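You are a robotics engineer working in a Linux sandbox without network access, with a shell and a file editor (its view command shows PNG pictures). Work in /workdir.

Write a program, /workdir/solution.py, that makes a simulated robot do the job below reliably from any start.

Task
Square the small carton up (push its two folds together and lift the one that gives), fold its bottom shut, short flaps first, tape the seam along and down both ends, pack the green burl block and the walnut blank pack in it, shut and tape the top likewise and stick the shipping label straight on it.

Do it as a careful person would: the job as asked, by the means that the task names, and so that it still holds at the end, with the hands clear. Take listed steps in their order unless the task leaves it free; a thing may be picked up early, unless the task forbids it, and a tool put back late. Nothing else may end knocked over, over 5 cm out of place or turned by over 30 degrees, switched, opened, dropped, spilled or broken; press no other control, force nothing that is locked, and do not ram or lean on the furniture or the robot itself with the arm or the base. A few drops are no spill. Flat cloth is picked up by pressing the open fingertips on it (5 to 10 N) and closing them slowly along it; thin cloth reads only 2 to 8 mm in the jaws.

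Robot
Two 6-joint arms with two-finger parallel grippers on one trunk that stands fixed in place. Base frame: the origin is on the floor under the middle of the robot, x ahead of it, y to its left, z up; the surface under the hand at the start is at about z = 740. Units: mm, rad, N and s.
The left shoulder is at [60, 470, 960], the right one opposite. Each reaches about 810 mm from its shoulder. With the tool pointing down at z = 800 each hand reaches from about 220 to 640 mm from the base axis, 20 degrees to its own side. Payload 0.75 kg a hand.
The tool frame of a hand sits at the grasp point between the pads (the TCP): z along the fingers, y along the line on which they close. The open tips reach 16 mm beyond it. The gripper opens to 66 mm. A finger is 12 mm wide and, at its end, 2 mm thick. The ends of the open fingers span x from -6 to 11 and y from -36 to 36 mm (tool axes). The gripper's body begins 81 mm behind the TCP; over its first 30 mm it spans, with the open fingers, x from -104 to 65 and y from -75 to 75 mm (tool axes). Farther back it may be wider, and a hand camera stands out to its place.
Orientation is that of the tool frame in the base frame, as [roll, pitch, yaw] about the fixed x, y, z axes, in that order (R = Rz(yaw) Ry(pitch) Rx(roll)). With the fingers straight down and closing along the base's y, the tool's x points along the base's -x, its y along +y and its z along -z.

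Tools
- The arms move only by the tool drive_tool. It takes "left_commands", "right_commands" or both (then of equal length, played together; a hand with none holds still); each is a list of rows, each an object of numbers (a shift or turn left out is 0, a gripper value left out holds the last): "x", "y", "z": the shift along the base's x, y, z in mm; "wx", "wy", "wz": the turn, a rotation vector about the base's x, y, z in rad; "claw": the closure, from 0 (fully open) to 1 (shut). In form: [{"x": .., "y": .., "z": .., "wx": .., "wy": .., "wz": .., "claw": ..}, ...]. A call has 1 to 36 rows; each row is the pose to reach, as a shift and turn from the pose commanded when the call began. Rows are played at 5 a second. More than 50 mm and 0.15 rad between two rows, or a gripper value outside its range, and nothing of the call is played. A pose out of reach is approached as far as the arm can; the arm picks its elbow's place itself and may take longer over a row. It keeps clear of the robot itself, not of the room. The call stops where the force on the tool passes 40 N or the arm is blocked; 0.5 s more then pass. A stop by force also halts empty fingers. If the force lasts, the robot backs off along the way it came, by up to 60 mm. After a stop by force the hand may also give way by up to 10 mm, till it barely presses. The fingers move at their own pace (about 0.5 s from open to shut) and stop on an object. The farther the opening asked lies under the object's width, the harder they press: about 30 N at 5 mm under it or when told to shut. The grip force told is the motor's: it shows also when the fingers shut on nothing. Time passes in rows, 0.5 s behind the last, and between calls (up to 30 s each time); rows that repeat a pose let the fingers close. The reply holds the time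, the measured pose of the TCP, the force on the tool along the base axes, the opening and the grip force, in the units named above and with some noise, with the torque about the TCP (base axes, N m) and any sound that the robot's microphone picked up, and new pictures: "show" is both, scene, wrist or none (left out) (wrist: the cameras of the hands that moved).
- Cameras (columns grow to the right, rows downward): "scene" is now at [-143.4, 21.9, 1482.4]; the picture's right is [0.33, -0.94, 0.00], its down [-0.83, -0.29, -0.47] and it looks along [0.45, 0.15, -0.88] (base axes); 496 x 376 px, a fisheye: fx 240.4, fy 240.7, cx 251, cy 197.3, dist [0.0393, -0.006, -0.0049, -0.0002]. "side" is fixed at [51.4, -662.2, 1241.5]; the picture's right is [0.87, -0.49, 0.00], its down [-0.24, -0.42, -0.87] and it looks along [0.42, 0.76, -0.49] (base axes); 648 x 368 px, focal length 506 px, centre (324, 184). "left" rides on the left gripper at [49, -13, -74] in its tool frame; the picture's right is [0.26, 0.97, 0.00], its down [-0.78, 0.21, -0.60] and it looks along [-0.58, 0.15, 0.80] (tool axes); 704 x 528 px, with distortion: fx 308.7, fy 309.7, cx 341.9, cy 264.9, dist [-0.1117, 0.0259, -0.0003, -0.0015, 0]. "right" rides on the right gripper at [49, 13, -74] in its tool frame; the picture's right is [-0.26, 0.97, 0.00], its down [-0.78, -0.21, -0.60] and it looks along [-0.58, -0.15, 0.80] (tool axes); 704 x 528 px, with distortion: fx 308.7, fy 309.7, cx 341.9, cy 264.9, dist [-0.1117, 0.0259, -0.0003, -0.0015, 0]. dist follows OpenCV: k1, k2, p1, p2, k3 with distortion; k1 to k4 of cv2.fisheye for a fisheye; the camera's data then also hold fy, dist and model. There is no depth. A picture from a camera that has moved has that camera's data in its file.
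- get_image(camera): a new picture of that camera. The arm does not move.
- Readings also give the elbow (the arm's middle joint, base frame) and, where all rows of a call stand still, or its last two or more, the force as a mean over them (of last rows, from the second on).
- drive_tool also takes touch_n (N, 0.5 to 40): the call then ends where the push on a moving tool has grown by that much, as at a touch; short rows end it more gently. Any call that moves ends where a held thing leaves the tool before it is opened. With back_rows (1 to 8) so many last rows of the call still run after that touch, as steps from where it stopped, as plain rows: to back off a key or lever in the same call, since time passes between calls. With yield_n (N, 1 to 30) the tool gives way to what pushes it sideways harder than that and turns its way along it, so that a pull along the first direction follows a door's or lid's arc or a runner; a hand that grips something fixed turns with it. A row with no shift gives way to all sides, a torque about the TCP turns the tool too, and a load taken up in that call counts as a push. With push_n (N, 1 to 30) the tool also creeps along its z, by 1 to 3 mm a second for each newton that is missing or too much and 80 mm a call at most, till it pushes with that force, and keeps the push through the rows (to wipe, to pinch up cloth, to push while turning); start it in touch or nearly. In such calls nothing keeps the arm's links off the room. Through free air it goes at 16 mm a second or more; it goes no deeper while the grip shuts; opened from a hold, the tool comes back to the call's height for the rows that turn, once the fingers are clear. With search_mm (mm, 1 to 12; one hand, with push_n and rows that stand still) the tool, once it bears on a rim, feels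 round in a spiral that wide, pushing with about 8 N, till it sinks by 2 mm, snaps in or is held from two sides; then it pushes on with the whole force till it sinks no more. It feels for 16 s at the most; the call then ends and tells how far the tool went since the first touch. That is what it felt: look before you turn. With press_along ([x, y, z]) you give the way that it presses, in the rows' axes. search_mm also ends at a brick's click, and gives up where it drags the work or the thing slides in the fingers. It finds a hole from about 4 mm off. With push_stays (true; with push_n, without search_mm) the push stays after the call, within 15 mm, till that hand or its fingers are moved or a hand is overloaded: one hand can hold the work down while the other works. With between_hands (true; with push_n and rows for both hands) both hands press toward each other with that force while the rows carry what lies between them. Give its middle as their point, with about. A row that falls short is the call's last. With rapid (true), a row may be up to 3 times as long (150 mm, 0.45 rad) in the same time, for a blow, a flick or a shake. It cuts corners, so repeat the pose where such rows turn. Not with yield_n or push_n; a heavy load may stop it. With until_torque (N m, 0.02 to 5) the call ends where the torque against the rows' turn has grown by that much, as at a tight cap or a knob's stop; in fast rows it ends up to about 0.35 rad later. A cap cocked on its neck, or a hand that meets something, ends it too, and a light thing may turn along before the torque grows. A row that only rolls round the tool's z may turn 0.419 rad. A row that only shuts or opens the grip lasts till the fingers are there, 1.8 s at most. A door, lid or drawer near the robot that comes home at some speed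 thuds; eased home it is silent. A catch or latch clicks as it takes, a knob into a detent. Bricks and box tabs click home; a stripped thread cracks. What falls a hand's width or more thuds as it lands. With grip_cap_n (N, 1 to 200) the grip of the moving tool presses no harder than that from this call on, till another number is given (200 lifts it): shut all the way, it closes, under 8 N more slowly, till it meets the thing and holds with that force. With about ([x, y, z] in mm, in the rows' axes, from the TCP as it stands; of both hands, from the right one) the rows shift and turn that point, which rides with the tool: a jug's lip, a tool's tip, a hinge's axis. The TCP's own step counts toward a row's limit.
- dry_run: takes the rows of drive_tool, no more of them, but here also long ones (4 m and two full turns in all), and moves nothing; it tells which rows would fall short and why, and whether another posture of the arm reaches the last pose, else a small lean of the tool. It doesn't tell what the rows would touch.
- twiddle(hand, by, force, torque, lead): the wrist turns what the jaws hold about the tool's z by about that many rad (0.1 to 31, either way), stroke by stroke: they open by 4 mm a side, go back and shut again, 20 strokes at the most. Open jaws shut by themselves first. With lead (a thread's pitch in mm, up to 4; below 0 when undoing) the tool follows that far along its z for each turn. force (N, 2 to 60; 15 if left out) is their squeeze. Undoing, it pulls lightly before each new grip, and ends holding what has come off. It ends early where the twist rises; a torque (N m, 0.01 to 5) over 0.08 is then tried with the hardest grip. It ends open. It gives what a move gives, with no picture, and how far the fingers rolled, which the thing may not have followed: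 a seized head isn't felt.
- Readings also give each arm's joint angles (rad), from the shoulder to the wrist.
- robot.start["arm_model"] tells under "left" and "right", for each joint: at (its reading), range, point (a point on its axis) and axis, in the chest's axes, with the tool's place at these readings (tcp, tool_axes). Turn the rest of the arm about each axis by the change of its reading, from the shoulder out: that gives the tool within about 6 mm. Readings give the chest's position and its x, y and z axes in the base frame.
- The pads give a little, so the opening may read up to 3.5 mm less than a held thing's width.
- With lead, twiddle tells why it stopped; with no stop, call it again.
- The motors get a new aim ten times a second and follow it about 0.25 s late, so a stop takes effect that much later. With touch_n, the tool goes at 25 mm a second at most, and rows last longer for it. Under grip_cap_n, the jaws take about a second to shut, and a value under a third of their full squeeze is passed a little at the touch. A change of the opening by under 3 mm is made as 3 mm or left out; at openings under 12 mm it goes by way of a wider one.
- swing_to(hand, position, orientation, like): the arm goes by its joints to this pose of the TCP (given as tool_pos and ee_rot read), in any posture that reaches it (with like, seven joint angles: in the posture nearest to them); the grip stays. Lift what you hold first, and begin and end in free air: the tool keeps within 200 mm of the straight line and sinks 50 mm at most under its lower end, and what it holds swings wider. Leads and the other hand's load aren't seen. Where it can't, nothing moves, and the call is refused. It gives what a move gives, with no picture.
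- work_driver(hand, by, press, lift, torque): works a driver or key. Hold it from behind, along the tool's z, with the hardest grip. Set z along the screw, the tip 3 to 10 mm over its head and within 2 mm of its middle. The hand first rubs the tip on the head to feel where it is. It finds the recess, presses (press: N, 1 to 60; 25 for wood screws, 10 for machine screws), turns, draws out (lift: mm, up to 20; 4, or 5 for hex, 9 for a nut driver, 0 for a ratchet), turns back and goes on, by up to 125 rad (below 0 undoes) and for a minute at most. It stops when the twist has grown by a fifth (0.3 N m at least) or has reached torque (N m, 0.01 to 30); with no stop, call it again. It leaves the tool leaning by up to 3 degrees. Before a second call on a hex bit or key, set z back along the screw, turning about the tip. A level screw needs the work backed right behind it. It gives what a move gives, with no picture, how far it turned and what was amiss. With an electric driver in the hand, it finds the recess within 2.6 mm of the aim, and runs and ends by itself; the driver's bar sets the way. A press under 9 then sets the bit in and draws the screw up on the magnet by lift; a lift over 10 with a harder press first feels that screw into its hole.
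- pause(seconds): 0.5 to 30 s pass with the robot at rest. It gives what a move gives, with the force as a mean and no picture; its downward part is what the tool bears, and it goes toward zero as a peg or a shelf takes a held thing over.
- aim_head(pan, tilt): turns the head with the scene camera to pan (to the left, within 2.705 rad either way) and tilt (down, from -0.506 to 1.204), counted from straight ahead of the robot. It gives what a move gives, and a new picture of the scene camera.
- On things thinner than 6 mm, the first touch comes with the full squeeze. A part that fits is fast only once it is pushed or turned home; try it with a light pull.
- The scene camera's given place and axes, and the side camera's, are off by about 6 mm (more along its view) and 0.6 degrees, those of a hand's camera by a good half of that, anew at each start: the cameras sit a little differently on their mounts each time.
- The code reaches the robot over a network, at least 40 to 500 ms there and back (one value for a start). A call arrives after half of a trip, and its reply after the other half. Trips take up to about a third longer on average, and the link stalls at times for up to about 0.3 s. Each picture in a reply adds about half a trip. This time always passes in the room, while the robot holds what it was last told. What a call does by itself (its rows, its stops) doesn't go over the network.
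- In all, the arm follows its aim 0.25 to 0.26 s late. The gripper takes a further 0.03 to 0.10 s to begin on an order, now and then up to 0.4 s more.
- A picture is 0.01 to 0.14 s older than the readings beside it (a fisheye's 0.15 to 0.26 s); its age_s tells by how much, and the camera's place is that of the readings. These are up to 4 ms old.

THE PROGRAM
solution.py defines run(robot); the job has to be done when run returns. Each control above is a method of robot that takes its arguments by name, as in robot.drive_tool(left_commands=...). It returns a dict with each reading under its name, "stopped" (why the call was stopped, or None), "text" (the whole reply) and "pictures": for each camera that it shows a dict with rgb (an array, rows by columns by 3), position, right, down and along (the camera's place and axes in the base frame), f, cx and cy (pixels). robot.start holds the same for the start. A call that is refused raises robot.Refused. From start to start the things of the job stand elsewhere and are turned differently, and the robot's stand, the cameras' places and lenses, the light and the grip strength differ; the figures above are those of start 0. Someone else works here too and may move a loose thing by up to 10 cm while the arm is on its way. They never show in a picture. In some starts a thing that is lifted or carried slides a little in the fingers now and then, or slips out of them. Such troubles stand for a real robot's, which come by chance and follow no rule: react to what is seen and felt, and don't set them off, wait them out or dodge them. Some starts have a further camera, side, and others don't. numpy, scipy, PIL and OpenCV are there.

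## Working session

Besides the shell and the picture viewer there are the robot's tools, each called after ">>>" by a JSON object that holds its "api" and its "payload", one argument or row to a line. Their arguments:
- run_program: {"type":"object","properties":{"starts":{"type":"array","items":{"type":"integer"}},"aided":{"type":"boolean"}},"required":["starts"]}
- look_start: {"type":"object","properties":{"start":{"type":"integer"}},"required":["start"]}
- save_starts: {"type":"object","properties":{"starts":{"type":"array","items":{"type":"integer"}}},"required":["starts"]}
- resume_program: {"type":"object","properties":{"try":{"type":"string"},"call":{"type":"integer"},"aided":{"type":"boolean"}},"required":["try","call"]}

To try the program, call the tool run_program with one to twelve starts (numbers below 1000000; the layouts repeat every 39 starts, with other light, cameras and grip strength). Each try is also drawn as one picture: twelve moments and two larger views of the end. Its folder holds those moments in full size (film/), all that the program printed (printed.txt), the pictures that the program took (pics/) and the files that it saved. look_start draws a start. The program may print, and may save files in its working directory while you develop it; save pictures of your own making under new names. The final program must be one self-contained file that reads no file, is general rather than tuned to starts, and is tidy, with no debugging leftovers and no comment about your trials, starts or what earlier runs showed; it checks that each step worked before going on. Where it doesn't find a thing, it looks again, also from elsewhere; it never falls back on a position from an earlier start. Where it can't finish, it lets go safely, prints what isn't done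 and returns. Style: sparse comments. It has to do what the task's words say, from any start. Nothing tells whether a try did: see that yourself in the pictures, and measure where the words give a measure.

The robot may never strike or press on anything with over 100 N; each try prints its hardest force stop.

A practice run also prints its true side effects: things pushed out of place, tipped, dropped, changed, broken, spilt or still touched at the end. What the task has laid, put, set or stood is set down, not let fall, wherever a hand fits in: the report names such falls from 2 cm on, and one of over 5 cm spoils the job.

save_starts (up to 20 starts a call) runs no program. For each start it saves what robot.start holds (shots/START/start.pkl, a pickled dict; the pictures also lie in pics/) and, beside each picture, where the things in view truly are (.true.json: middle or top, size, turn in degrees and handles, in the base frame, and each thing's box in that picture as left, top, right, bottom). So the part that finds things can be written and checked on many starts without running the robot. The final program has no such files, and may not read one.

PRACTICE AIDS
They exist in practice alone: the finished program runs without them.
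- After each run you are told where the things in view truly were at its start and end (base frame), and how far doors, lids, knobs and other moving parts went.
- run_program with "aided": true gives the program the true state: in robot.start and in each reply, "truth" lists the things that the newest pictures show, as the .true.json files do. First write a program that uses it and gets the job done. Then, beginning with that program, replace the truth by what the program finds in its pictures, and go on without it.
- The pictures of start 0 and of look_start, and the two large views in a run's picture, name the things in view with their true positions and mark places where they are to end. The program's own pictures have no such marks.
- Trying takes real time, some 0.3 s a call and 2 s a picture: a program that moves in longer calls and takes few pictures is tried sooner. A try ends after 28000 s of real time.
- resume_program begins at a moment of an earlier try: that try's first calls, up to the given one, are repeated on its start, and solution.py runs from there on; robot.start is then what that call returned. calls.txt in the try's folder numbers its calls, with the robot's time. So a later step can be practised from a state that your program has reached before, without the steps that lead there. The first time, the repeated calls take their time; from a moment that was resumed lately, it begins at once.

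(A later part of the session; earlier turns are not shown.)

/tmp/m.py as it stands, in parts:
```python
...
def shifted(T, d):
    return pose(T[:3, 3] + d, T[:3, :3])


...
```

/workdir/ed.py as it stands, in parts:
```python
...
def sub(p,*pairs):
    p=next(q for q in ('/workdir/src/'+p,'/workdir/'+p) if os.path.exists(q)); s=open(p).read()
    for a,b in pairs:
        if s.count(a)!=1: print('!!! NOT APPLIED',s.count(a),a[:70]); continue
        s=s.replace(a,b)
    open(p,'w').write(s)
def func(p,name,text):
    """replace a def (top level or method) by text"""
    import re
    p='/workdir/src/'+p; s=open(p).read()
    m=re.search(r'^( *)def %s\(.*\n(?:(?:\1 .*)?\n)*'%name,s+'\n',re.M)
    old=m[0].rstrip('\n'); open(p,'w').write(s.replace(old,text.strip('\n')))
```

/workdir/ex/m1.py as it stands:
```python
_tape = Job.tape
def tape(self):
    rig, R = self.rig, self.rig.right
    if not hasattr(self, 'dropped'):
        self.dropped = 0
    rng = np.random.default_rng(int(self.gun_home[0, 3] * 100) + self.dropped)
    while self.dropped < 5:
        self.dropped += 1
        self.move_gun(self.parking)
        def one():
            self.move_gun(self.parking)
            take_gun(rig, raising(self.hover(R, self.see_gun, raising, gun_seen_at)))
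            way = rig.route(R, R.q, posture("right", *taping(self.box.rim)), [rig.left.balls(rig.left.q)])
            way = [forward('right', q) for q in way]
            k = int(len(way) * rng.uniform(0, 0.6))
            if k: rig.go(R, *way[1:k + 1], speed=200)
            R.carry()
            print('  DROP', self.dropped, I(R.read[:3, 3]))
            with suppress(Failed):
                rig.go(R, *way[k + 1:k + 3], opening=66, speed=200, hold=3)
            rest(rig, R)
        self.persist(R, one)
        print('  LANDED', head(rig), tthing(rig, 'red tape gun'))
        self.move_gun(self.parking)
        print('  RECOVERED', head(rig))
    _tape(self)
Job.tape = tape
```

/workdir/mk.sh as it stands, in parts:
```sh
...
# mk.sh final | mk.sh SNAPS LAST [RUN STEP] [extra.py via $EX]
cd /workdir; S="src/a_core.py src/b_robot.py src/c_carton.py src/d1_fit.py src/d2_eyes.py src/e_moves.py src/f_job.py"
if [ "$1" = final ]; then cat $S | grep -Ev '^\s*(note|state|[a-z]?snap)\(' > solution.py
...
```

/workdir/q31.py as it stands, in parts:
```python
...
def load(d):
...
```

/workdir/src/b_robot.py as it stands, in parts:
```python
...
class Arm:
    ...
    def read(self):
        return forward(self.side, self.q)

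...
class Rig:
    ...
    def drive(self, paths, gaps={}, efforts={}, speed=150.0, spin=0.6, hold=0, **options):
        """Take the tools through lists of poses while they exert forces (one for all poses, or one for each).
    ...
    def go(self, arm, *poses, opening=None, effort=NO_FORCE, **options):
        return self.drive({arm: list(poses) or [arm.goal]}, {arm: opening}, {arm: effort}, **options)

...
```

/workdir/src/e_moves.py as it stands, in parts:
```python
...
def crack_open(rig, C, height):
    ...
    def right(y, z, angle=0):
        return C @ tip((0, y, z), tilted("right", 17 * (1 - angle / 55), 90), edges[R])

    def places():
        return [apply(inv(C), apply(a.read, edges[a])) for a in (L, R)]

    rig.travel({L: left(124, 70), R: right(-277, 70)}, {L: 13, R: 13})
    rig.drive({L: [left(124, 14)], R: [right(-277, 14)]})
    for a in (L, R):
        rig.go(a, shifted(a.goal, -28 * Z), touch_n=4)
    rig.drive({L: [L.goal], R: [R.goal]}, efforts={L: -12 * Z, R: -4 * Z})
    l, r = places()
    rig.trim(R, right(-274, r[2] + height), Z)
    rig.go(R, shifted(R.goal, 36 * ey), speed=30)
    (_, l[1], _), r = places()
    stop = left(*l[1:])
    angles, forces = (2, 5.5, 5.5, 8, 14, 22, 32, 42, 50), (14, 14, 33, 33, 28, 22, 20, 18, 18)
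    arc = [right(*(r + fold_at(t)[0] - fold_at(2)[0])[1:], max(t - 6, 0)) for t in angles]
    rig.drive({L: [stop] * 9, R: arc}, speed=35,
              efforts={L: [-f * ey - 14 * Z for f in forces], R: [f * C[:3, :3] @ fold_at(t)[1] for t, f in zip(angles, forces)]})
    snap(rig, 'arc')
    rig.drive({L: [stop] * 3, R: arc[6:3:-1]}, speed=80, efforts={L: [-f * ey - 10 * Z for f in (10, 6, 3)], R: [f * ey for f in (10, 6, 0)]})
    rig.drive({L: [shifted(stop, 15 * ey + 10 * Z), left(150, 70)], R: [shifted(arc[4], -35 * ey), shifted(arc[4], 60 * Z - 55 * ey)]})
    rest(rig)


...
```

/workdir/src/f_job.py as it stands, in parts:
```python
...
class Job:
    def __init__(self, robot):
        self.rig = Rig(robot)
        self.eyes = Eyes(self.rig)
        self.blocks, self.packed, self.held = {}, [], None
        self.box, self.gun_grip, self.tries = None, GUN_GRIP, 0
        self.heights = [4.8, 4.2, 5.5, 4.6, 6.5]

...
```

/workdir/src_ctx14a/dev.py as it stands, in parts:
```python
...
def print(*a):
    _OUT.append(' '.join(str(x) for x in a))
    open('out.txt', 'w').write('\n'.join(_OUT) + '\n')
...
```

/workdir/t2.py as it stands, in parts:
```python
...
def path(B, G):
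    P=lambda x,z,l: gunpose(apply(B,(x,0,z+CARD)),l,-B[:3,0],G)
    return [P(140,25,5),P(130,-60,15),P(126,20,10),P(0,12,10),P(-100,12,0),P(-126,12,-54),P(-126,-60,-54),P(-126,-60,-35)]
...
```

```bash
cd /workdir && grep -n "trim" src/*.py | grep -v "def trim"; cat > /tmp/e7.py <<'EOF'
import sys; sys.path.insert(0,'/workdir')
from ed import *
func('b_robot.py','trim','''
    def trim(self, arm, z):
        """Bring the tool to this height as closely as the joints' friction allows."""
        for _ in range(3):
            miss = z - arm.read[2, 3]
            if abs(miss) > 0.9:
                self.go(arm, shifted(arm.goal, miss * Z))
''')
sub('e_moves.py', ('''    rig.drive({L: [L.goal], R: [R.goal]}, efforts={L: -12 * Z, R: -4 * Z})
    l, r = places()
    rig.trim(R, right(-274, r[2] + height), Z)
    rig.go(R, shifted(R.goal, 36 * ey), speed=30)
''','''    l, r = places()
    level = right(-274, r[2] + height)
    rig.drive({L: [L.goal], R: [level]}, efforts={L: -12 * Z})
    for push in (12, 24):
        rig.go(R, shifted(R.goal, push * ey), speed=30)
        rig.trim(R, level[2, 3])
'''))
sub('f_job.py', ("[4.8, 4.2, 5.5, 4.6, 6.5]","[3.6, 3.0, 4.4, 3.4, 5.2]"))
EOF
python3 /tmp/e7.py; sed -i 's/self.dropped < 5/self.dropped < 3/' ex/m1.py; python3 - <<'EOF'
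import pickle,glob,re
# left height: first touch vs after effort
for d in sorted(glob.glob('/workdir/runs/08[89]*/')):
    L=pickle.load(open(d+'log.pkl','rb'))
    k=next((i for i,e in enumerate(L) if 'touch_n' in e['args']),None)
    if k: print([round(L[j]['reply']['left_tool_pos'][2]-L[k+2]['reply']['left_tool_pos'][2],1) for j in (k,k+1,k+3)],end=' ')
EOF
./mockall.sh > /tmp/all.txt; ./mf.sh 'FAIL|Error'; EX=ex/m1.py ./mk.sh 1 11
```

```text
src/e_moves.py:135:    rig.trim(R, right(-274, r[2] + height), Z)
[0.0, 0.0, 0.0] [0.0, 0.0, 0.0] [0.1, 0.1, 0.0] [-0.1, -0.1, 0.1] [0.1, 0.0, 0.0] [0.1, 0.0, 0.1] [-0.3, -0.3, 0.1] [0.0, 0.1, 0.0] [0.1, 0.0, 0.0] [-0.3, -0.3, 0.0] [0.0, 0.1, -0.1] [0.0, -0.1, 0.0] [0.2, 0.1, 0.0] [0.1, 0.0, 0.0] [0.0, 0.0, 0.0] [0.0, -0.1, 0.0] [-0.1, -0.1, 0.0] 
```

```bash
cd /workdir && ls && wc -l src/*.py solution.py && cat ex/m1.py && cat mk.sh
```

```text
__pycache__
an1.py
an2.py
an3.py
an4.py
cal_cmd.pkl
cal_free.pkl
cal_load.pkl
crop.py
ed.py
ex
k1.py
last.sh
lay.py
layouts.pkl
lg.py
lib.py
lt.py
mf.sh
mk.sh
mock.py
mock_extra.py
mockall.sh
mont.py
o.sh
p.sh
pics
plib.py
q1.py
q2.py
q20.py
q21.py
q22.py
q23.py
q24.py
q25.py
q26.py
q27.py
q28.py
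q3.py
q30.py
q31.py
q32.py
q33.py
q34.py
q4.py
q40.py
q41.py
q42.py
q43.py
q44.py
q45.py
q46.py
q47.py
q48.py
q49.py
q5.py
q50.py
q51.py
q52.py
q53.py
q54.py
q55.py
q56.py
q57.py
q58.py
q6.py
q60.py
q61.py
q62.py
q63.py
q64.py
q65.py
q66.py
q67.py
q7.py
q8.py
q9.py
r1.py
r2.py
r3.py
rl.py
rt.py
runs
s.sh
sees.py
shots
solution.py
src
src_ctx10a
src_ctx11a
src_ctx12a
src_ctx13a
src_ctx14a
src_ctx6
src_run082
start0
t1.py
t2.py
t3.py
t4.py
t5.py
t6.py
t7.py
t8.py
t9.py
tab.py
tab2.py
tp.py
v
   219 src/a_core.py
   273 src/b_robot.py
    63 src/c_carton.py
   155 src/d1_fit.py
   376 src/d2_eyes.py
   119 src/dev.py
   676 src/e_moves.py
   529 src/f_job.py
  2438 solution.py
  4848 total
_tape = Job.tape
def tape(self):
    rig, R = self.rig, self.rig.right
    if not hasattr(self, 'dropped'):
        self.dropped = 0
    rng = np.random.default_rng(int(self.gun_home[0, 3] * 100) + self.dropped)
    while self.dropped < 3:
        self.dropped += 1
        self.move_gun(self.parking)
        def one():
            self.move_gun(self.parking)
            take_gun(rig, raising(self.hover(R, self.see_gun, raising, gun_seen_at)))
            way = rig.route(R, R.q, posture("right", *taping(self.box.rim)), [rig.left.balls(rig.left.q)])
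            way = [forward('right', q) for q in way]
            k = int(len(way) * rng.uniform(0, 0.6))
            if k: rig.go(R, *way[1:k + 1], speed=200)
            R.carry()
            print('  DROP', self.dropped, I(R.read[:3, 3]))
            with suppress(Failed):
                rig.go(R, *way[k + 1:k + 3], opening=66, speed=200, hold=3)
            rest(rig, R)
        self.persist(R, one)
        print('  LANDED', head(rig), tthing(rig, 'red tape gun'))
        self.move_gun(self.parking)
        print('  RECOVERED', head(rig))
    _tape(self)
Job.tape = tape
#!/bin/bash
# mk.sh final | mk.sh SNAPS LAST [RUN STEP] [extra.py via $EX]
cd /workdir; S="src/a_core.py src/b_robot.py src/c_carton.py src/d1_fit.py src/d2_eyes.py src/e_moves.py src/f_job.py"
if [ "$1" = final ]; then cat $S | grep -Ev '^\s*(note|state|[a-z]?snap)\(' > solution.py
else R=None; [ -n "$3" ] && R="'$(ls -d /workdir/runs/$3*)/state_$4.pkl'"
 (cat $S src/dev.py $EX; echo "SNAPS, LAST, RESUME = $1, $2, $R") > solution.py; fi
python3 -m py_compile solution.py
```

>>> {"api": "run_program", "payload": {
  "starts": [0,1,4,6,7,8,10,13,15,17,19,21],
  "aided": true
}}

```text
start 0: the program ran to its end; ended at 1678 s after 912 calls; force stops 7, the hardest at 41 N; side effects: none; picture: runs/092_start0/film.png
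truly, at the start (base frame, mm): small carton middle [427.0, -8.0, 742.0], turned -70.0 degrees; green burl block middle [359.0, 233.0, 757.0], turned 102.0 degrees; small carton inside top [385.0, -23.0, 818.0], turned -70.0 degrees; walnut blank pack middle [454.0, 294.0, 751.0], turned -75.0 degrees; shipping label middle [547.0, 231.0, 815.0], turned -90.0 degrees; small carton front bottom flap middle [343.0, -38.0, 742.0], turned to 0.0 degrees (shut 90.0, open 0.0); small carton left bottom flap middle [335.0, -4.0, 748.0], turned to 0.0 degrees (shut 90.0, open 0.0); small carton back bottom flap middle [394.0, -179.0, 751.0], turned to 0.0 degrees (shut 90.0, open 0.0); small carton left wall middle [415.0, 25.0, 748.0], turned to 2.0 degrees (shut 90.0, open 0.0); small carton back wall middle [478.0, -149.0, 751.0], turned to 178.0 degrees (shut 90.0, open 0.0); small carton right bottom flap middle [410.0, -211.0, 744.0], turned to -0.0 degrees (shut 90.0, open 0.0); maple pen blank middle [397.0, 415.0, 785.0], turned -90.0 degrees; small carton right wall middle [490.0, -183.0, 744.0], turned to 2.0 degrees (shut 90.0, open 0.0); label feeder middle [573.0, 231.0, 777.0], turned -90.0 degrees; small carton left top flap middle [495.0, 54.0, 748.0], turned to 0.0 degrees (shut 90.0, open 0.0); small carton front top flap middle [511.0, 22.0, 742.0], turned to 0.0 degrees (shut 90.0, open 0.0)
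truly, at the end (base frame, mm): small carton middle [257.0, -177.0, 866.0], turned -47.0 degrees; green burl block middle [359.0, 233.0, 757.0], turned 102.0 degrees; small carton inside top [313.0, -124.0, 911.0], turned -47.0 degrees; walnut blank pack middle [454.0, 294.0, 751.0], turned -75.0 degrees; shipping label middle [547.0, 231.0, 815.0], turned -90.0 degrees; red tape gun middle [374.0, -500.0, 827.0], turned -34.0 degrees; maple pen blank middle [397.0, 505.0, 785.0], turned -90.0 degrees; maple pen blank middle [397.0, 460.0, 785.0], turned -90.0 degrees; maple pen blank middle [397.0, 415.0, 785.0], turned -90.0 degrees; small carton front bottom flap middle [279.0, -156.0, 940.0], turned to 53.5 degrees (shut 90.0, open 0.0); inlet valve middle [392.0, 592.0, 774.0], turned -90.0 degrees; fittings board middle [365.0, 540.0, 755.0], turned -90.0 degrees; small carton right bottom flap middle [364.0, -178.0, 915.0], turned to 88.1 degrees (shut 90.0, open 0.0); black dial gauge middle [397.0, 650.0, 787.0], turned -90.0 degrees; small carton right wall middle [390.0, -206.0, 866.0], turned to 89.4 degrees (shut 90.0, open 0.0); small carton back bottom flap middle [348.0, -94.0, 940.0], turned to 53.5 degrees (shut 90.0, open 0.0)
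truly, parts that move: small carton front bottom flap turns from 90 (shut) to 0 (open) degrees: 0 at the start, -1.4 to 90.8 on the way, 53.5 at the end; small carton left bottom flap turns from 90 (shut) to 0 (open) degrees: 0 at the start, 0 to 143.4 on the way, 87.6 at the end; small carton back bottom flap turns from 90 (shut) to 0 (open) degrees: 0 at the start, -1.4 to 90.8 on the way, 53.5 at the end; small carton left wall turns from 90 (shut) to 0 (open) degrees: 2 at the start, 2 to 135 on the way, 89.4 at the end; small carton back wall turns from 90 (shut) to 0 (open) degrees: 178 at the start, 45 to 178 on the way, 90.6 at the end; small carton right bottom flap turns from 90 (shut) to 0 (open) degrees: -0 at the start, -0 to 145.4 on the way, 88.1 at the end; small carton right wall turns from 90 (shut) to 0 (open) degrees: 2 at the start, 2 to 135 on the way, 89.4 at the end; small carton left top flap turns from 90 (shut) to 0 (open) degrees: 0 at the start, 0 to 0 on the way, 0 at the end

start 1: the program ran to its end; ended at 1660 s after 798 calls; force stops 0; side effects: none; picture: runs/092_start1/film.png
truly, at the start (base frame, mm): small carton middle [395.0, -135.0, 742.0], turned -90.0 degrees; green burl block middle [335.0, 65.0, 757.0], turned -4.0 degrees; small carton inside top [350.0, -135.0, 818.0], turned -90.0 degrees; walnut blank pack middle [363.0, 146.0, 751.0], turned -14.0 degrees; shipping label middle [505.0, 140.0, 815.0], turned -90.0 degrees; label feeder middle [531.0, 140.0, 777.0], turned -90.0 degrees; maple pen blank middle [347.0, 315.0, 785.0], turned -90.0 degrees; small carton left bottom flap middle [310.0, -100.0, 748.0], turned to 0.0 degrees (shut 90.0, open 0.0); small carton front bottom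 flap middle [306.0, -135.0, 742.0], turned to 0.0 degrees (shut 90.0, open 0.0); maple pen blank middle [347.0, 360.0, 785.0], turned -90.0 degrees; small carton left wall middle [395.0, -100.0, 748.0], turned to 2.0 degrees (shut 90.0, open 0.0); blue sealing ring middle [281.0, 331.0, 767.0], turned -90.0 degrees; small carton back bottom flap middle [306.0, -285.0, 751.0], turned to 0.0 degrees (shut 90.0, open 0.0); small carton back wall middle [395.0, -285.0, 751.0], turned to 178.0 degrees (shut 90.0, open 0.0); small carton left top flap middle [480.0, -100.0, 748.0], turned to 0.0 degrees (shut 90.0, open 0.0); maple pen blank middle [347.0, 405.0, 785.0], turned -90.0 degrees
truly, at the end (base frame, mm): small carton middle [272.0, -170.0, 866.0], turned -39.0 degrees; green burl block middle [363.0, 144.0, 779.0], turned -17.0 degrees; walnut blank pack middle [363.0, 146.0, 751.0], turned -14.0 degrees; shipping label middle [505.0, 140.0, 815.0], turned -90.0 degrees; black dial gauge middle [347.0, 550.0, 787.0], turned -90.0 degrees; inlet valve middle [342.0, 492.0, 774.0], turned -90.0 degrees; maple pen blank middle [347.0, 405.0, 785.0], turned -90.0 degrees; maple pen blank middle [347.0, 360.0, 785.0], turned -90.0 degrees; red tape gun middle [468.0, -529.0, 827.0], turned -172.0 degrees; fittings board middle [315.0, 440.0, 755.0], turned -90.0 degrees; blue sealing ring middle [281.0, 331.0, 767.0], turned -90.0 degrees; small carton front bottom flap middle [291.0, -146.0, 940.0], turned to 53.4 degrees (shut 90.0, open 0.0); maple pen blank middle [347.0, 315.0, 785.0], turned -90.0 degrees; small carton right bottom flap middle [377.0, -157.0, 915.0], turned to 87.9 degrees (shut 90.0, open 0.0); small carton right wall middle [407.0, -180.0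, 866.0], turned to 90.3 degrees (shut 90.0, open 0.0); chamber lid middle [512.0, 480.0, 760.0], turned -90.0 degrees
truly, parts that move: small carton left bottom flap turns from 90 (shut) to 0 (open) degrees: 0 at the start, 0 to 143.5 on the way, 87.5 at the end; small carton front bottom flap turns from 90 (shut) to 0 (open) degrees: 0 at the start, -1.5 to 90.7 on the way, 53.4 at the end; small carton left wall turns from 90 (shut) to 0 (open) degrees: 2 at the start, 2 to 135 on the way, 90.3 at the end; small carton back bottom flap turns from 90 (shut) to 0 (open) degrees: 0 at the start, -0.8 to 90.5 on the way, 53.4 at the end; small carton back wall turns from 90 (shut) to 0 (open) degrees: 178 at the start, 45 to 178 on the way, 89.7 at the end; small carton left top flap turns from 90 (shut) to 0 (open) degrees: 0 at the start, 0 to 0 on the way, -0 at the end; small carton front top flap turns from 90 (shut) to 0 (open) degrees: 0 at the start, -5.3 to 4.3 on the way, 1.4 at the end; small carton back top flap turns from 90 (shut) to 0 (open) degrees: 0 at the start, -2.8 to 7.5 on the way, 0.1 at the end

start 4: the program ran to its end; ended at 2150 s after 1000 calls; force stops 10, the hardest at 66 N; side effects: none; picture: runs/092_start4/film.png
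truly, at the start (base frame, mm): small carton middle [470.0, -192.0, 742.0], turned -94.0 degrees; green burl block middle [338.0, 53.0, 757.0], turned -88.0 degrees; small carton inside top [425.0, -189.0, 818.0], turned -94.0 degrees; walnut blank pack middle [360.0, 191.0, 751.0], turned 165.0 degrees; shipping label middle [555.0, 140.0, 815.0], turned -90.0 degrees; small carton left bottom flap middle [387.0, -151.0, 748.0], turned to 0.0 degrees (shut 90.0, open 0.0); small carton front bottom flap middle [381.0, -186.0, 742.0], turned to 0.0 degrees (shut 90.0, open 0.0); small carton left wall middle [472.0, -157.0, 748.0], turned to 2.0 degrees (shut 90.0, open 0.0); small carton back bottom flap middle [371.0, -335.0, 751.0], turned to 0.0 degrees (shut 90.0, open 0.0); maple pen blank middle [397.0, 315.0, 785.0], turned -90.0 degrees; label feeder middle [581.0, 140.0, 777.0], turned -90.0 degrees; small carton back wall middle [460.0, -341.0, 751.0], turned to 178.0 degrees (shut 90.0, open 0.0); blue sealing ring middle [331.0, 331.0, 767.0], turned -90.0 degrees; small carton left top flap middle [557.0, -162.0, 748.0], turned to 0.0 degrees (shut 90.0, open 0.0); maple pen blank middle [397.0, 360.0, 785.0], turned -90.0 degrees; small carton front top flap middle [558.0, -197.0, 742.0], turned to 0.0 degrees (shut 90.0, open 0.0)
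truly, at the end (base frame, mm): small carton middle [247.0, -175.0, 866.0], turned -51.0 degrees; green burl block middle [364.0, 193.0, 779.0], turned 167.0 degrees; small carton inside top [307.0, -127.0, 911.0], turned -51.0 degrees; walnut blank pack middle [360.0, 191.0, 751.0], turned 165.0 degrees; shipping label middle [555.0, 140.0, 815.0], turned -90.0 degrees; red tape gun middle [376.0, -501.0, 789.0], turned -47.0 degrees; black dial gauge middle [397.0, 550.0, 787.0], turned -90.0 degrees; wide steel washer middle [331.0, 499.0, 767.0], turned -90.0 degrees; wide steel washer middle [331.0, 555.0, 767.0], turned -90.0 degrees; inlet valve middle [392.0, 492.0, 774.0], turned -90.0 degrees; maple pen blank middle [397.0, 405.0, 785.0], turned -90.0 degrees; small carton front bottom flap middle [271.0, -155.0, 940.0], turned to 53.3 degrees (shut 90.0, open 0.0); push-in hose tail middle [397.0, 448.0, 769.0], turned -90.0 degrees; small carton right bottom flap middle [356.0, -185.0, 914.0], turned to 88.5 degrees (shut 90.0, open 0.0); maple pen blank middle [397.0, 360.0, 785.0], turned -90.0 degrees; fittings board middle [365.0, 440.0, 755.0], turned -90.0 degrees
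truly, parts that move: small carton left bottom flap turns from 90 (shut) to 0 (open) degrees: 0 at the start, 0 to 142.9 on the way, 88.5 at the end; small carton front bottom flap turns from 90 (shut) to 0 (open) degrees: 0 at the start, -2.3 to 90.5 on the way, 53.3 at the end; small carton left wall turns from 90 (shut) to 0 (open) degrees: 2 at the start, 2 to 135 on the way, 88.1 at the end; small carton back bottom flap turns from 90 (shut) to 0 (open) degrees: 0 at the start, -1.3 to 90.4 on the way, 53.3 at the end; small carton back wall turns from 90 (shut) to 0 (open) degrees: 178 at the start, 45 to 178 on the way, 91.9 at the end; small carton left top flap turns from 90 (shut) to 0 (open) degrees: 0 at the start, 0 to 0 on the way, 0 at the end; small carton front top flap turns from 90 (shut) to 0 (open) degrees: 0 at the start, -4.6 to 3.9 on the way, 1.3 at the end; small carton back top flap turns from 90 (shut) to 0 (open) degrees: 0 at the start, -3 to 8.2 on the way, 0.7 at the end

start 6: the program ran to its end; ended at 731 s after 306 calls; force stops 0; side effects: none; picture: runs/092_start6/film.png
truly, at the start (base frame, mm): green burl block middle [353.0, 78.0, 757.0], turned -158.0 degrees; small carton inside top [437.0, -92.0, 818.0], turned -97.0 degrees; walnut blank pack middle [385.0, 184.0, 751.0], turned 22.0 degrees; shipping label middle [589.0, 170.0, 815.0], turned -93.0 degrees; small carton front bottom flap middle [393.0, -86.0, 742.0], turned to 0.0 degrees (shut 90.0, open 0.0); small carton left bottom flap middle [401.0, -52.0, 748.0], turned to 0.0 degrees (shut 90.0, open 0.0); small carton back bottom flap middle [375.0, -235.0, 751.0], turned to 0.0 degrees (shut 90.0, open 0.0); maple pen blank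 middle [397.0, 315.0, 785.0], turned -90.0 degrees; small carton left wall middle [485.0, -62.0, 748.0], turned to 2.0 degrees (shut 90.0, open 0.0); small carton back wall middle [464.0, -246.0, 751.0], turned to 178.0 degrees (shut 90.0, open 0.0); blue sealing ring middle [331.0, 331.0, 767.0], turned -90.0 degrees; maple pen blank middle [397.0, 360.0, 785.0], turned -90.0 degrees; small carton left top flap middle [569.0, -72.0, 748.0], turned to 0.0 degrees (shut 90.0, open 0.0); small carton front top flap middle [569.0, -107.0, 742.0], turned to 0.0 degrees (shut 90.0, open 0.0); blue sealing ring middle [331.0, 387.0, 767.0], turned -90.0 degrees; small carton back top flap middle [552.0, -256.0, 751.0], turned to 0.0 degrees (shut 90.0, open 0.0)
truly, at the end (base frame, mm): small carton middle [278.0, -168.0, 866.0], turned -43.0 degrees; green burl block middle [384.0, 186.0, 779.0], turned -156.0 degrees; walnut blank pack middle [385.0, 184.0, 751.0], turned 22.0 degrees; shipping label middle [589.0, 170.0, 815.0], turned -93.0 degrees; wide steel washer middle [331.0, 499.0, 767.0], turned -90.0 degrees; black dial gauge middle [397.0, 550.0, 787.0], turned -90.0 degrees; wide steel washer middle [331.0, 555.0, 767.0], turned -90.0 degrees; inlet valve middle [392.0, 492.0, 774.0], turned -90.0 degrees; maple pen blank middle [397.0, 405.0, 785.0], turned -90.0 degrees; push-in hose tail middle [397.0, 448.0, 769.0], turned -90.0 degrees; maple pen blank middle [397.0, 360.0, 785.0], turned -90.0 degrees; fittings board middle [365.0, 440.0, 755.0], turned -90.0 degrees; small carton front bottom flap middle [299.0, -146.0, 940.0], turned to 53.5 degrees (shut 90.0, open 0.0); maple pen blank middle [397.0, 315.0, 785.0], turned -90.0 degrees; small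 carton right bottom flap middle [385.0, -163.0, 915.0], turned to 87.9 degrees (shut 90.0, open 0.0); small carton right wall middle [413.0, -189.0, 866.0], turned to 89.6 degrees (shut 90.0, open 0.0)
truly, parts that move: small carton front bottom flap turns from 90 (shut) to 0 (open) degrees: 0 at the start, -1.9 to 90.7 on the way, 53.5 at the end; small carton left bottom flap turns from 90 (shut) to 0 (open) degrees: 0 at the start, 0 to 143.1 on the way, 87.5 at the end; small carton back bottom flap turns from 90 (shut) to 0 (open) degrees: 0 at the start, -1.4 to 90.7 on the way, 53.5 at the end; small carton left wall turns from 90 (shut) to 0 (open) degrees: 2 at the start, 2 to 135 on the way, 89.6 at the end; small carton back wall turns from 90 (shut) to 0 (open) degrees: 178 at the start, 45 to 178 on the way, 90.4 at the end; small carton left top flap turns from 90 (shut) to 0 (open) degrees: 0 at the start, 0 to 0 on the way, 0 at the end; small carton front top flap turns from 90 (shut) to 0 (open) degrees: 0 at the start, -5.5 to 4.8 on the way, 1.4 at the end; small carton back top flap turns from 90 (shut) to 0 (open) degrees: 0 at the start, -3 to 7.6 on the way, 0.6 at the end

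start 7: the program ran to its end; ended at 1553 s after 653 calls; force stops 41, the hardest at 47 N; side effects: none; picture: runs/092_start7/film.png
truly, at the start (base frame, mm): small carton middle [406.0, -130.0, 742.0], turned -115.0 degrees; green burl block middle [342.0, 103.0, 757.0], turned -26.0 degrees; small carton inside top [365.0, -112.0, 818.0], turned -115.0 degrees; walnut blank pack middle [395.0, 255.0, 751.0], turned -49.0 degrees; shipping label middle [547.0, 206.0, 815.0], turned -115.0 degrees; small carton left bottom flap middle [343.0, -63.0, 748.0], turned to 0.0 degrees (shut 90.0, open 0.0); small carton front bottom flap middle [325.0, -93.0, 742.0], turned to 0.0 degrees (shut 90.0, open 0.0); maple pen blank middle [347.0, 365.0, 785.0], turned -90.0 degrees; small carton left wall middle [420.0, -98.0, 748.0], turned to 2.0 degrees (shut 90.0, open 0.0); label feeder middle [570.0, 195.0, 777.0], turned -115.0 degrees; small carton back bottom flap middle [263.0, -229.0, 751.0], turned to 0.0 degrees (shut 90.0, open 0.0); maple pen blank middle [347.0, 410.0, 785.0], turned -90.0 degrees; small carton left top flap middle [498.0, -134.0, 748.0], turned to 0.0 degrees (shut 90.0, open 0.0); small carton back wall middle [343.0, -266.0, 751.0], turned to 178.0 degrees (shut 90.0, open 0.0); blue sealing ring middle [281.0, 381.0, 767.0], turned -90.0 degrees; small carton front top flap middle [486.0, -167.0, 742.0], turned to 0.0 degrees (shut 90.0, open 0.0)
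truly, at the end (base frame, mm): small carton middle [285.0, -176.0, 866.0], turned -37.0 degrees; green burl block middle [393.0, 255.0, 779.0], turned 131.0 degrees; small carton inside top [331.0, -114.0, 911.0], turned -37.0 degrees; walnut blank pack middle [395.0, 255.0, 751.0], turned -49.0 degrees; shipping label middle [547.0, 206.0, 815.0], turned -115.0 degrees; maple pen blank middle [347.0, 455.0, 785.0], turned -90.0 degrees; wide steel washer middle [281.0, 493.0, 767.0], turned -90.0 degrees; blue sealing ring middle [281.0, 437.0, 767.0], turned -90.0 degrees; wide steel washer middle [281.0, 549.0, 767.0], turned -90.0 degrees; black dial gauge middle [347.0, 600.0, 787.0], turned -90.0 degrees; maple pen blank middle [347.0, 410.0, 785.0], turned -90.0 degrees; inlet valve middle [342.0, 542.0, 774.0], turned -90.0 degrees; blue sealing ring middle [281.0, 381.0, 767.0], turned -90.0 degrees; maple pen blank middle [347.0, 365.0, 785.0], turned -90.0 degrees; fittings board middle [315.0, 490.0, 755.0], turned -90.0 degrees; small carton front bottom flap middle [304.0, -151.0, 940.0], turned to 53.4 degrees (shut 90.0, open 0.0)
truly, parts that move: small carton left bottom flap turns from 90 (shut) to 0 (open) degrees: 0 at the start, 0 to 142.7 on the way, 89 at the end; small carton front bottom flap turns from 90 (shut) to 0 (open) degrees: 0 at the start, -1.4 to 90.5 on the way, 53.4 at the end; small carton left wall turns from 90 (shut) to 0 (open) degrees: 2 at the start, 2 to 135 on the way, 87.4 at the end; small carton back bottom flap turns from 90 (shut) to 0 (open) degrees: 0 at the start, -1.3 to 90.4 on the way, 53.3 at the end; small carton left top flap turns from 90 (shut) to 0 (open) degrees: 0 at the start, 0 to 0 on the way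, -0 at the end; small carton back wall turns from 90 (shut) to 0 (open) degrees: 178 at the start, 45 to 178 on the way, 92.6 at the end; small carton front top flap turns from 90 (shut) to 0 (open) degrees: 0 at the start, -5.1 to 4.2 on the way, 1 at the end; small carton back top flap turns from 90 (shut) to 0 (open) degrees: 0 at the start, -3.3 to 6.8 on the way, 0.7 at the end

start 8: the program ran to its end; ended at 1342 s after 569 calls; force stops 1, the hardest at 40 N; side effects: none; picture: runs/092_start8/film.png
truly, at the start (base frame, mm): small carton middle [445.0, -85.0, 742.0], turned -90.0 degrees; green burl block middle [348.0, 107.0, 757.0], turned 173.0 degrees; small carton inside top [400.0, -85.0, 818.0], turned -90.0 degrees; walnut blank pack middle [347.0, 234.0, 751.0], turned -1.0 degrees; shipping label middle [555.0, 190.0, 815.0], turned -90.0 degrees; maple pen blank middle [397.0, 365.0, 785.0], turned -90.0 degrees; small carton left bottom flap middle [360.0, -50.0, 748.0], turned to 0.0 degrees (shut 90.0, open 0.0); small carton front bottom flap middle [356.0, -85.0, 742.0], turned to 0.0 degrees (shut 90.0, open 0.0); blue sealing ring middle [331.0, 381.0, 767.0], turned -90.0 degrees; maple pen blank middle [397.0, 410.0, 785.0], turned -90.0 degrees; small carton back bottom flap middle [356.0, -235.0, 751.0], turned to 0.0 degrees (shut 90.0, open 0.0); label feeder middle [581.0, 190.0, 777.0], turned -90.0 degrees; small carton left wall middle [445.0, -50.0, 748.0], turned to 2.0 degrees (shut 90.0, open 0.0); blue sealing ring middle [331.0, 437.0, 767.0], turned -90.0 degrees; maple pen blank middle [397.0, 455.0, 785.0], turned -90.0 degrees; small carton back wall middle [445.0, -235.0, 751.0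], turned to 178.0 degrees (shut 90.0, open 0.0)
truly, at the end (base frame, mm): small carton middle [336.0, -149.0, 792.0], turned 147.0 degrees; green burl block middle [371.0, -88.0, 760.0], turned -122.0 degrees; walnut blank pack middle [371.0, -92.0, 788.0], turned 59.0 degrees; shipping label middle [357.0, -108.0, 845.0], turned -125.0 degrees; wide steel washer middle [331.0, 493.0, 767.0], turned -90.0 degrees; wide steel washer middle [331.0, 549.0, 767.0], turned -90.0 degrees; maple pen blank middle [397.0, 455.0, 785.0], turned -90.0 degrees; maple pen blank middle [397.0, 410.0, 785.0], turned -90.0 degrees; black dial gauge middle [397.0, 600.0, 787.0], turned -90.0 degrees; inlet valve middle [392.0, 542.0, 774.0], turned -90.0 degrees; wide steel washer middle [331.0, 605.0, 767.0], turned -90.0 degrees; push-in hose tail middle [397.0, 498.0, 769.0], turned -90.0 degrees; maple pen blank middle [397.0, 365.0, 785.0], turned -90.0 degrees; fittings board middle [365.0, 490.0, 755.0], turned -90.0 degrees; red tape gun middle [474.0, -494.0, 769.0], turned 5.0 degrees
truly, parts that move: small carton left bottom flap turns from 90 (shut) to 0 (open) degrees: 0 at the start, 0 to 143.6 on the way, 89.7 at the end; small carton front bottom flap turns from 90 (shut) to 0 (open) degrees: 0 at the start, -1.2 to 90.4 on the way, 90 at the end; small carton back bottom flap turns from 90 (shut) to 0 (open) degrees: 0 at the start, -0.6 to 90.4 on the way, 90 at the end; small carton left wall turns from 90 (shut) to 0 (open) degrees: 2 at the start, 2 to 135 on the way, 88.4 at the end; small carton back wall turns from 90 (shut) to 0 (open) degrees: 178 at the start, 45 to 178 on the way, 91.6 at the end; small carton left top flap turns from 90 (shut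) to 0 (open) degrees: 0 at the start, 0 to 146.4 on the way, 90 at the end; small carton front top flap turns from 90 (shut) to 0 (open) degrees: 0 at the start, -74.3 to 90.4 on the way, 90.3 at the end; small carton back top flap turns from 90 (shut) to 0 (open) degrees: 0 at the start, -38.9 to 90.4 on the way, 90.2 at the end

start 10: the program ran to its end; ended at 1400 s after 675 calls; force stops 0; side effects: none; picture: runs/092_start10/film.png
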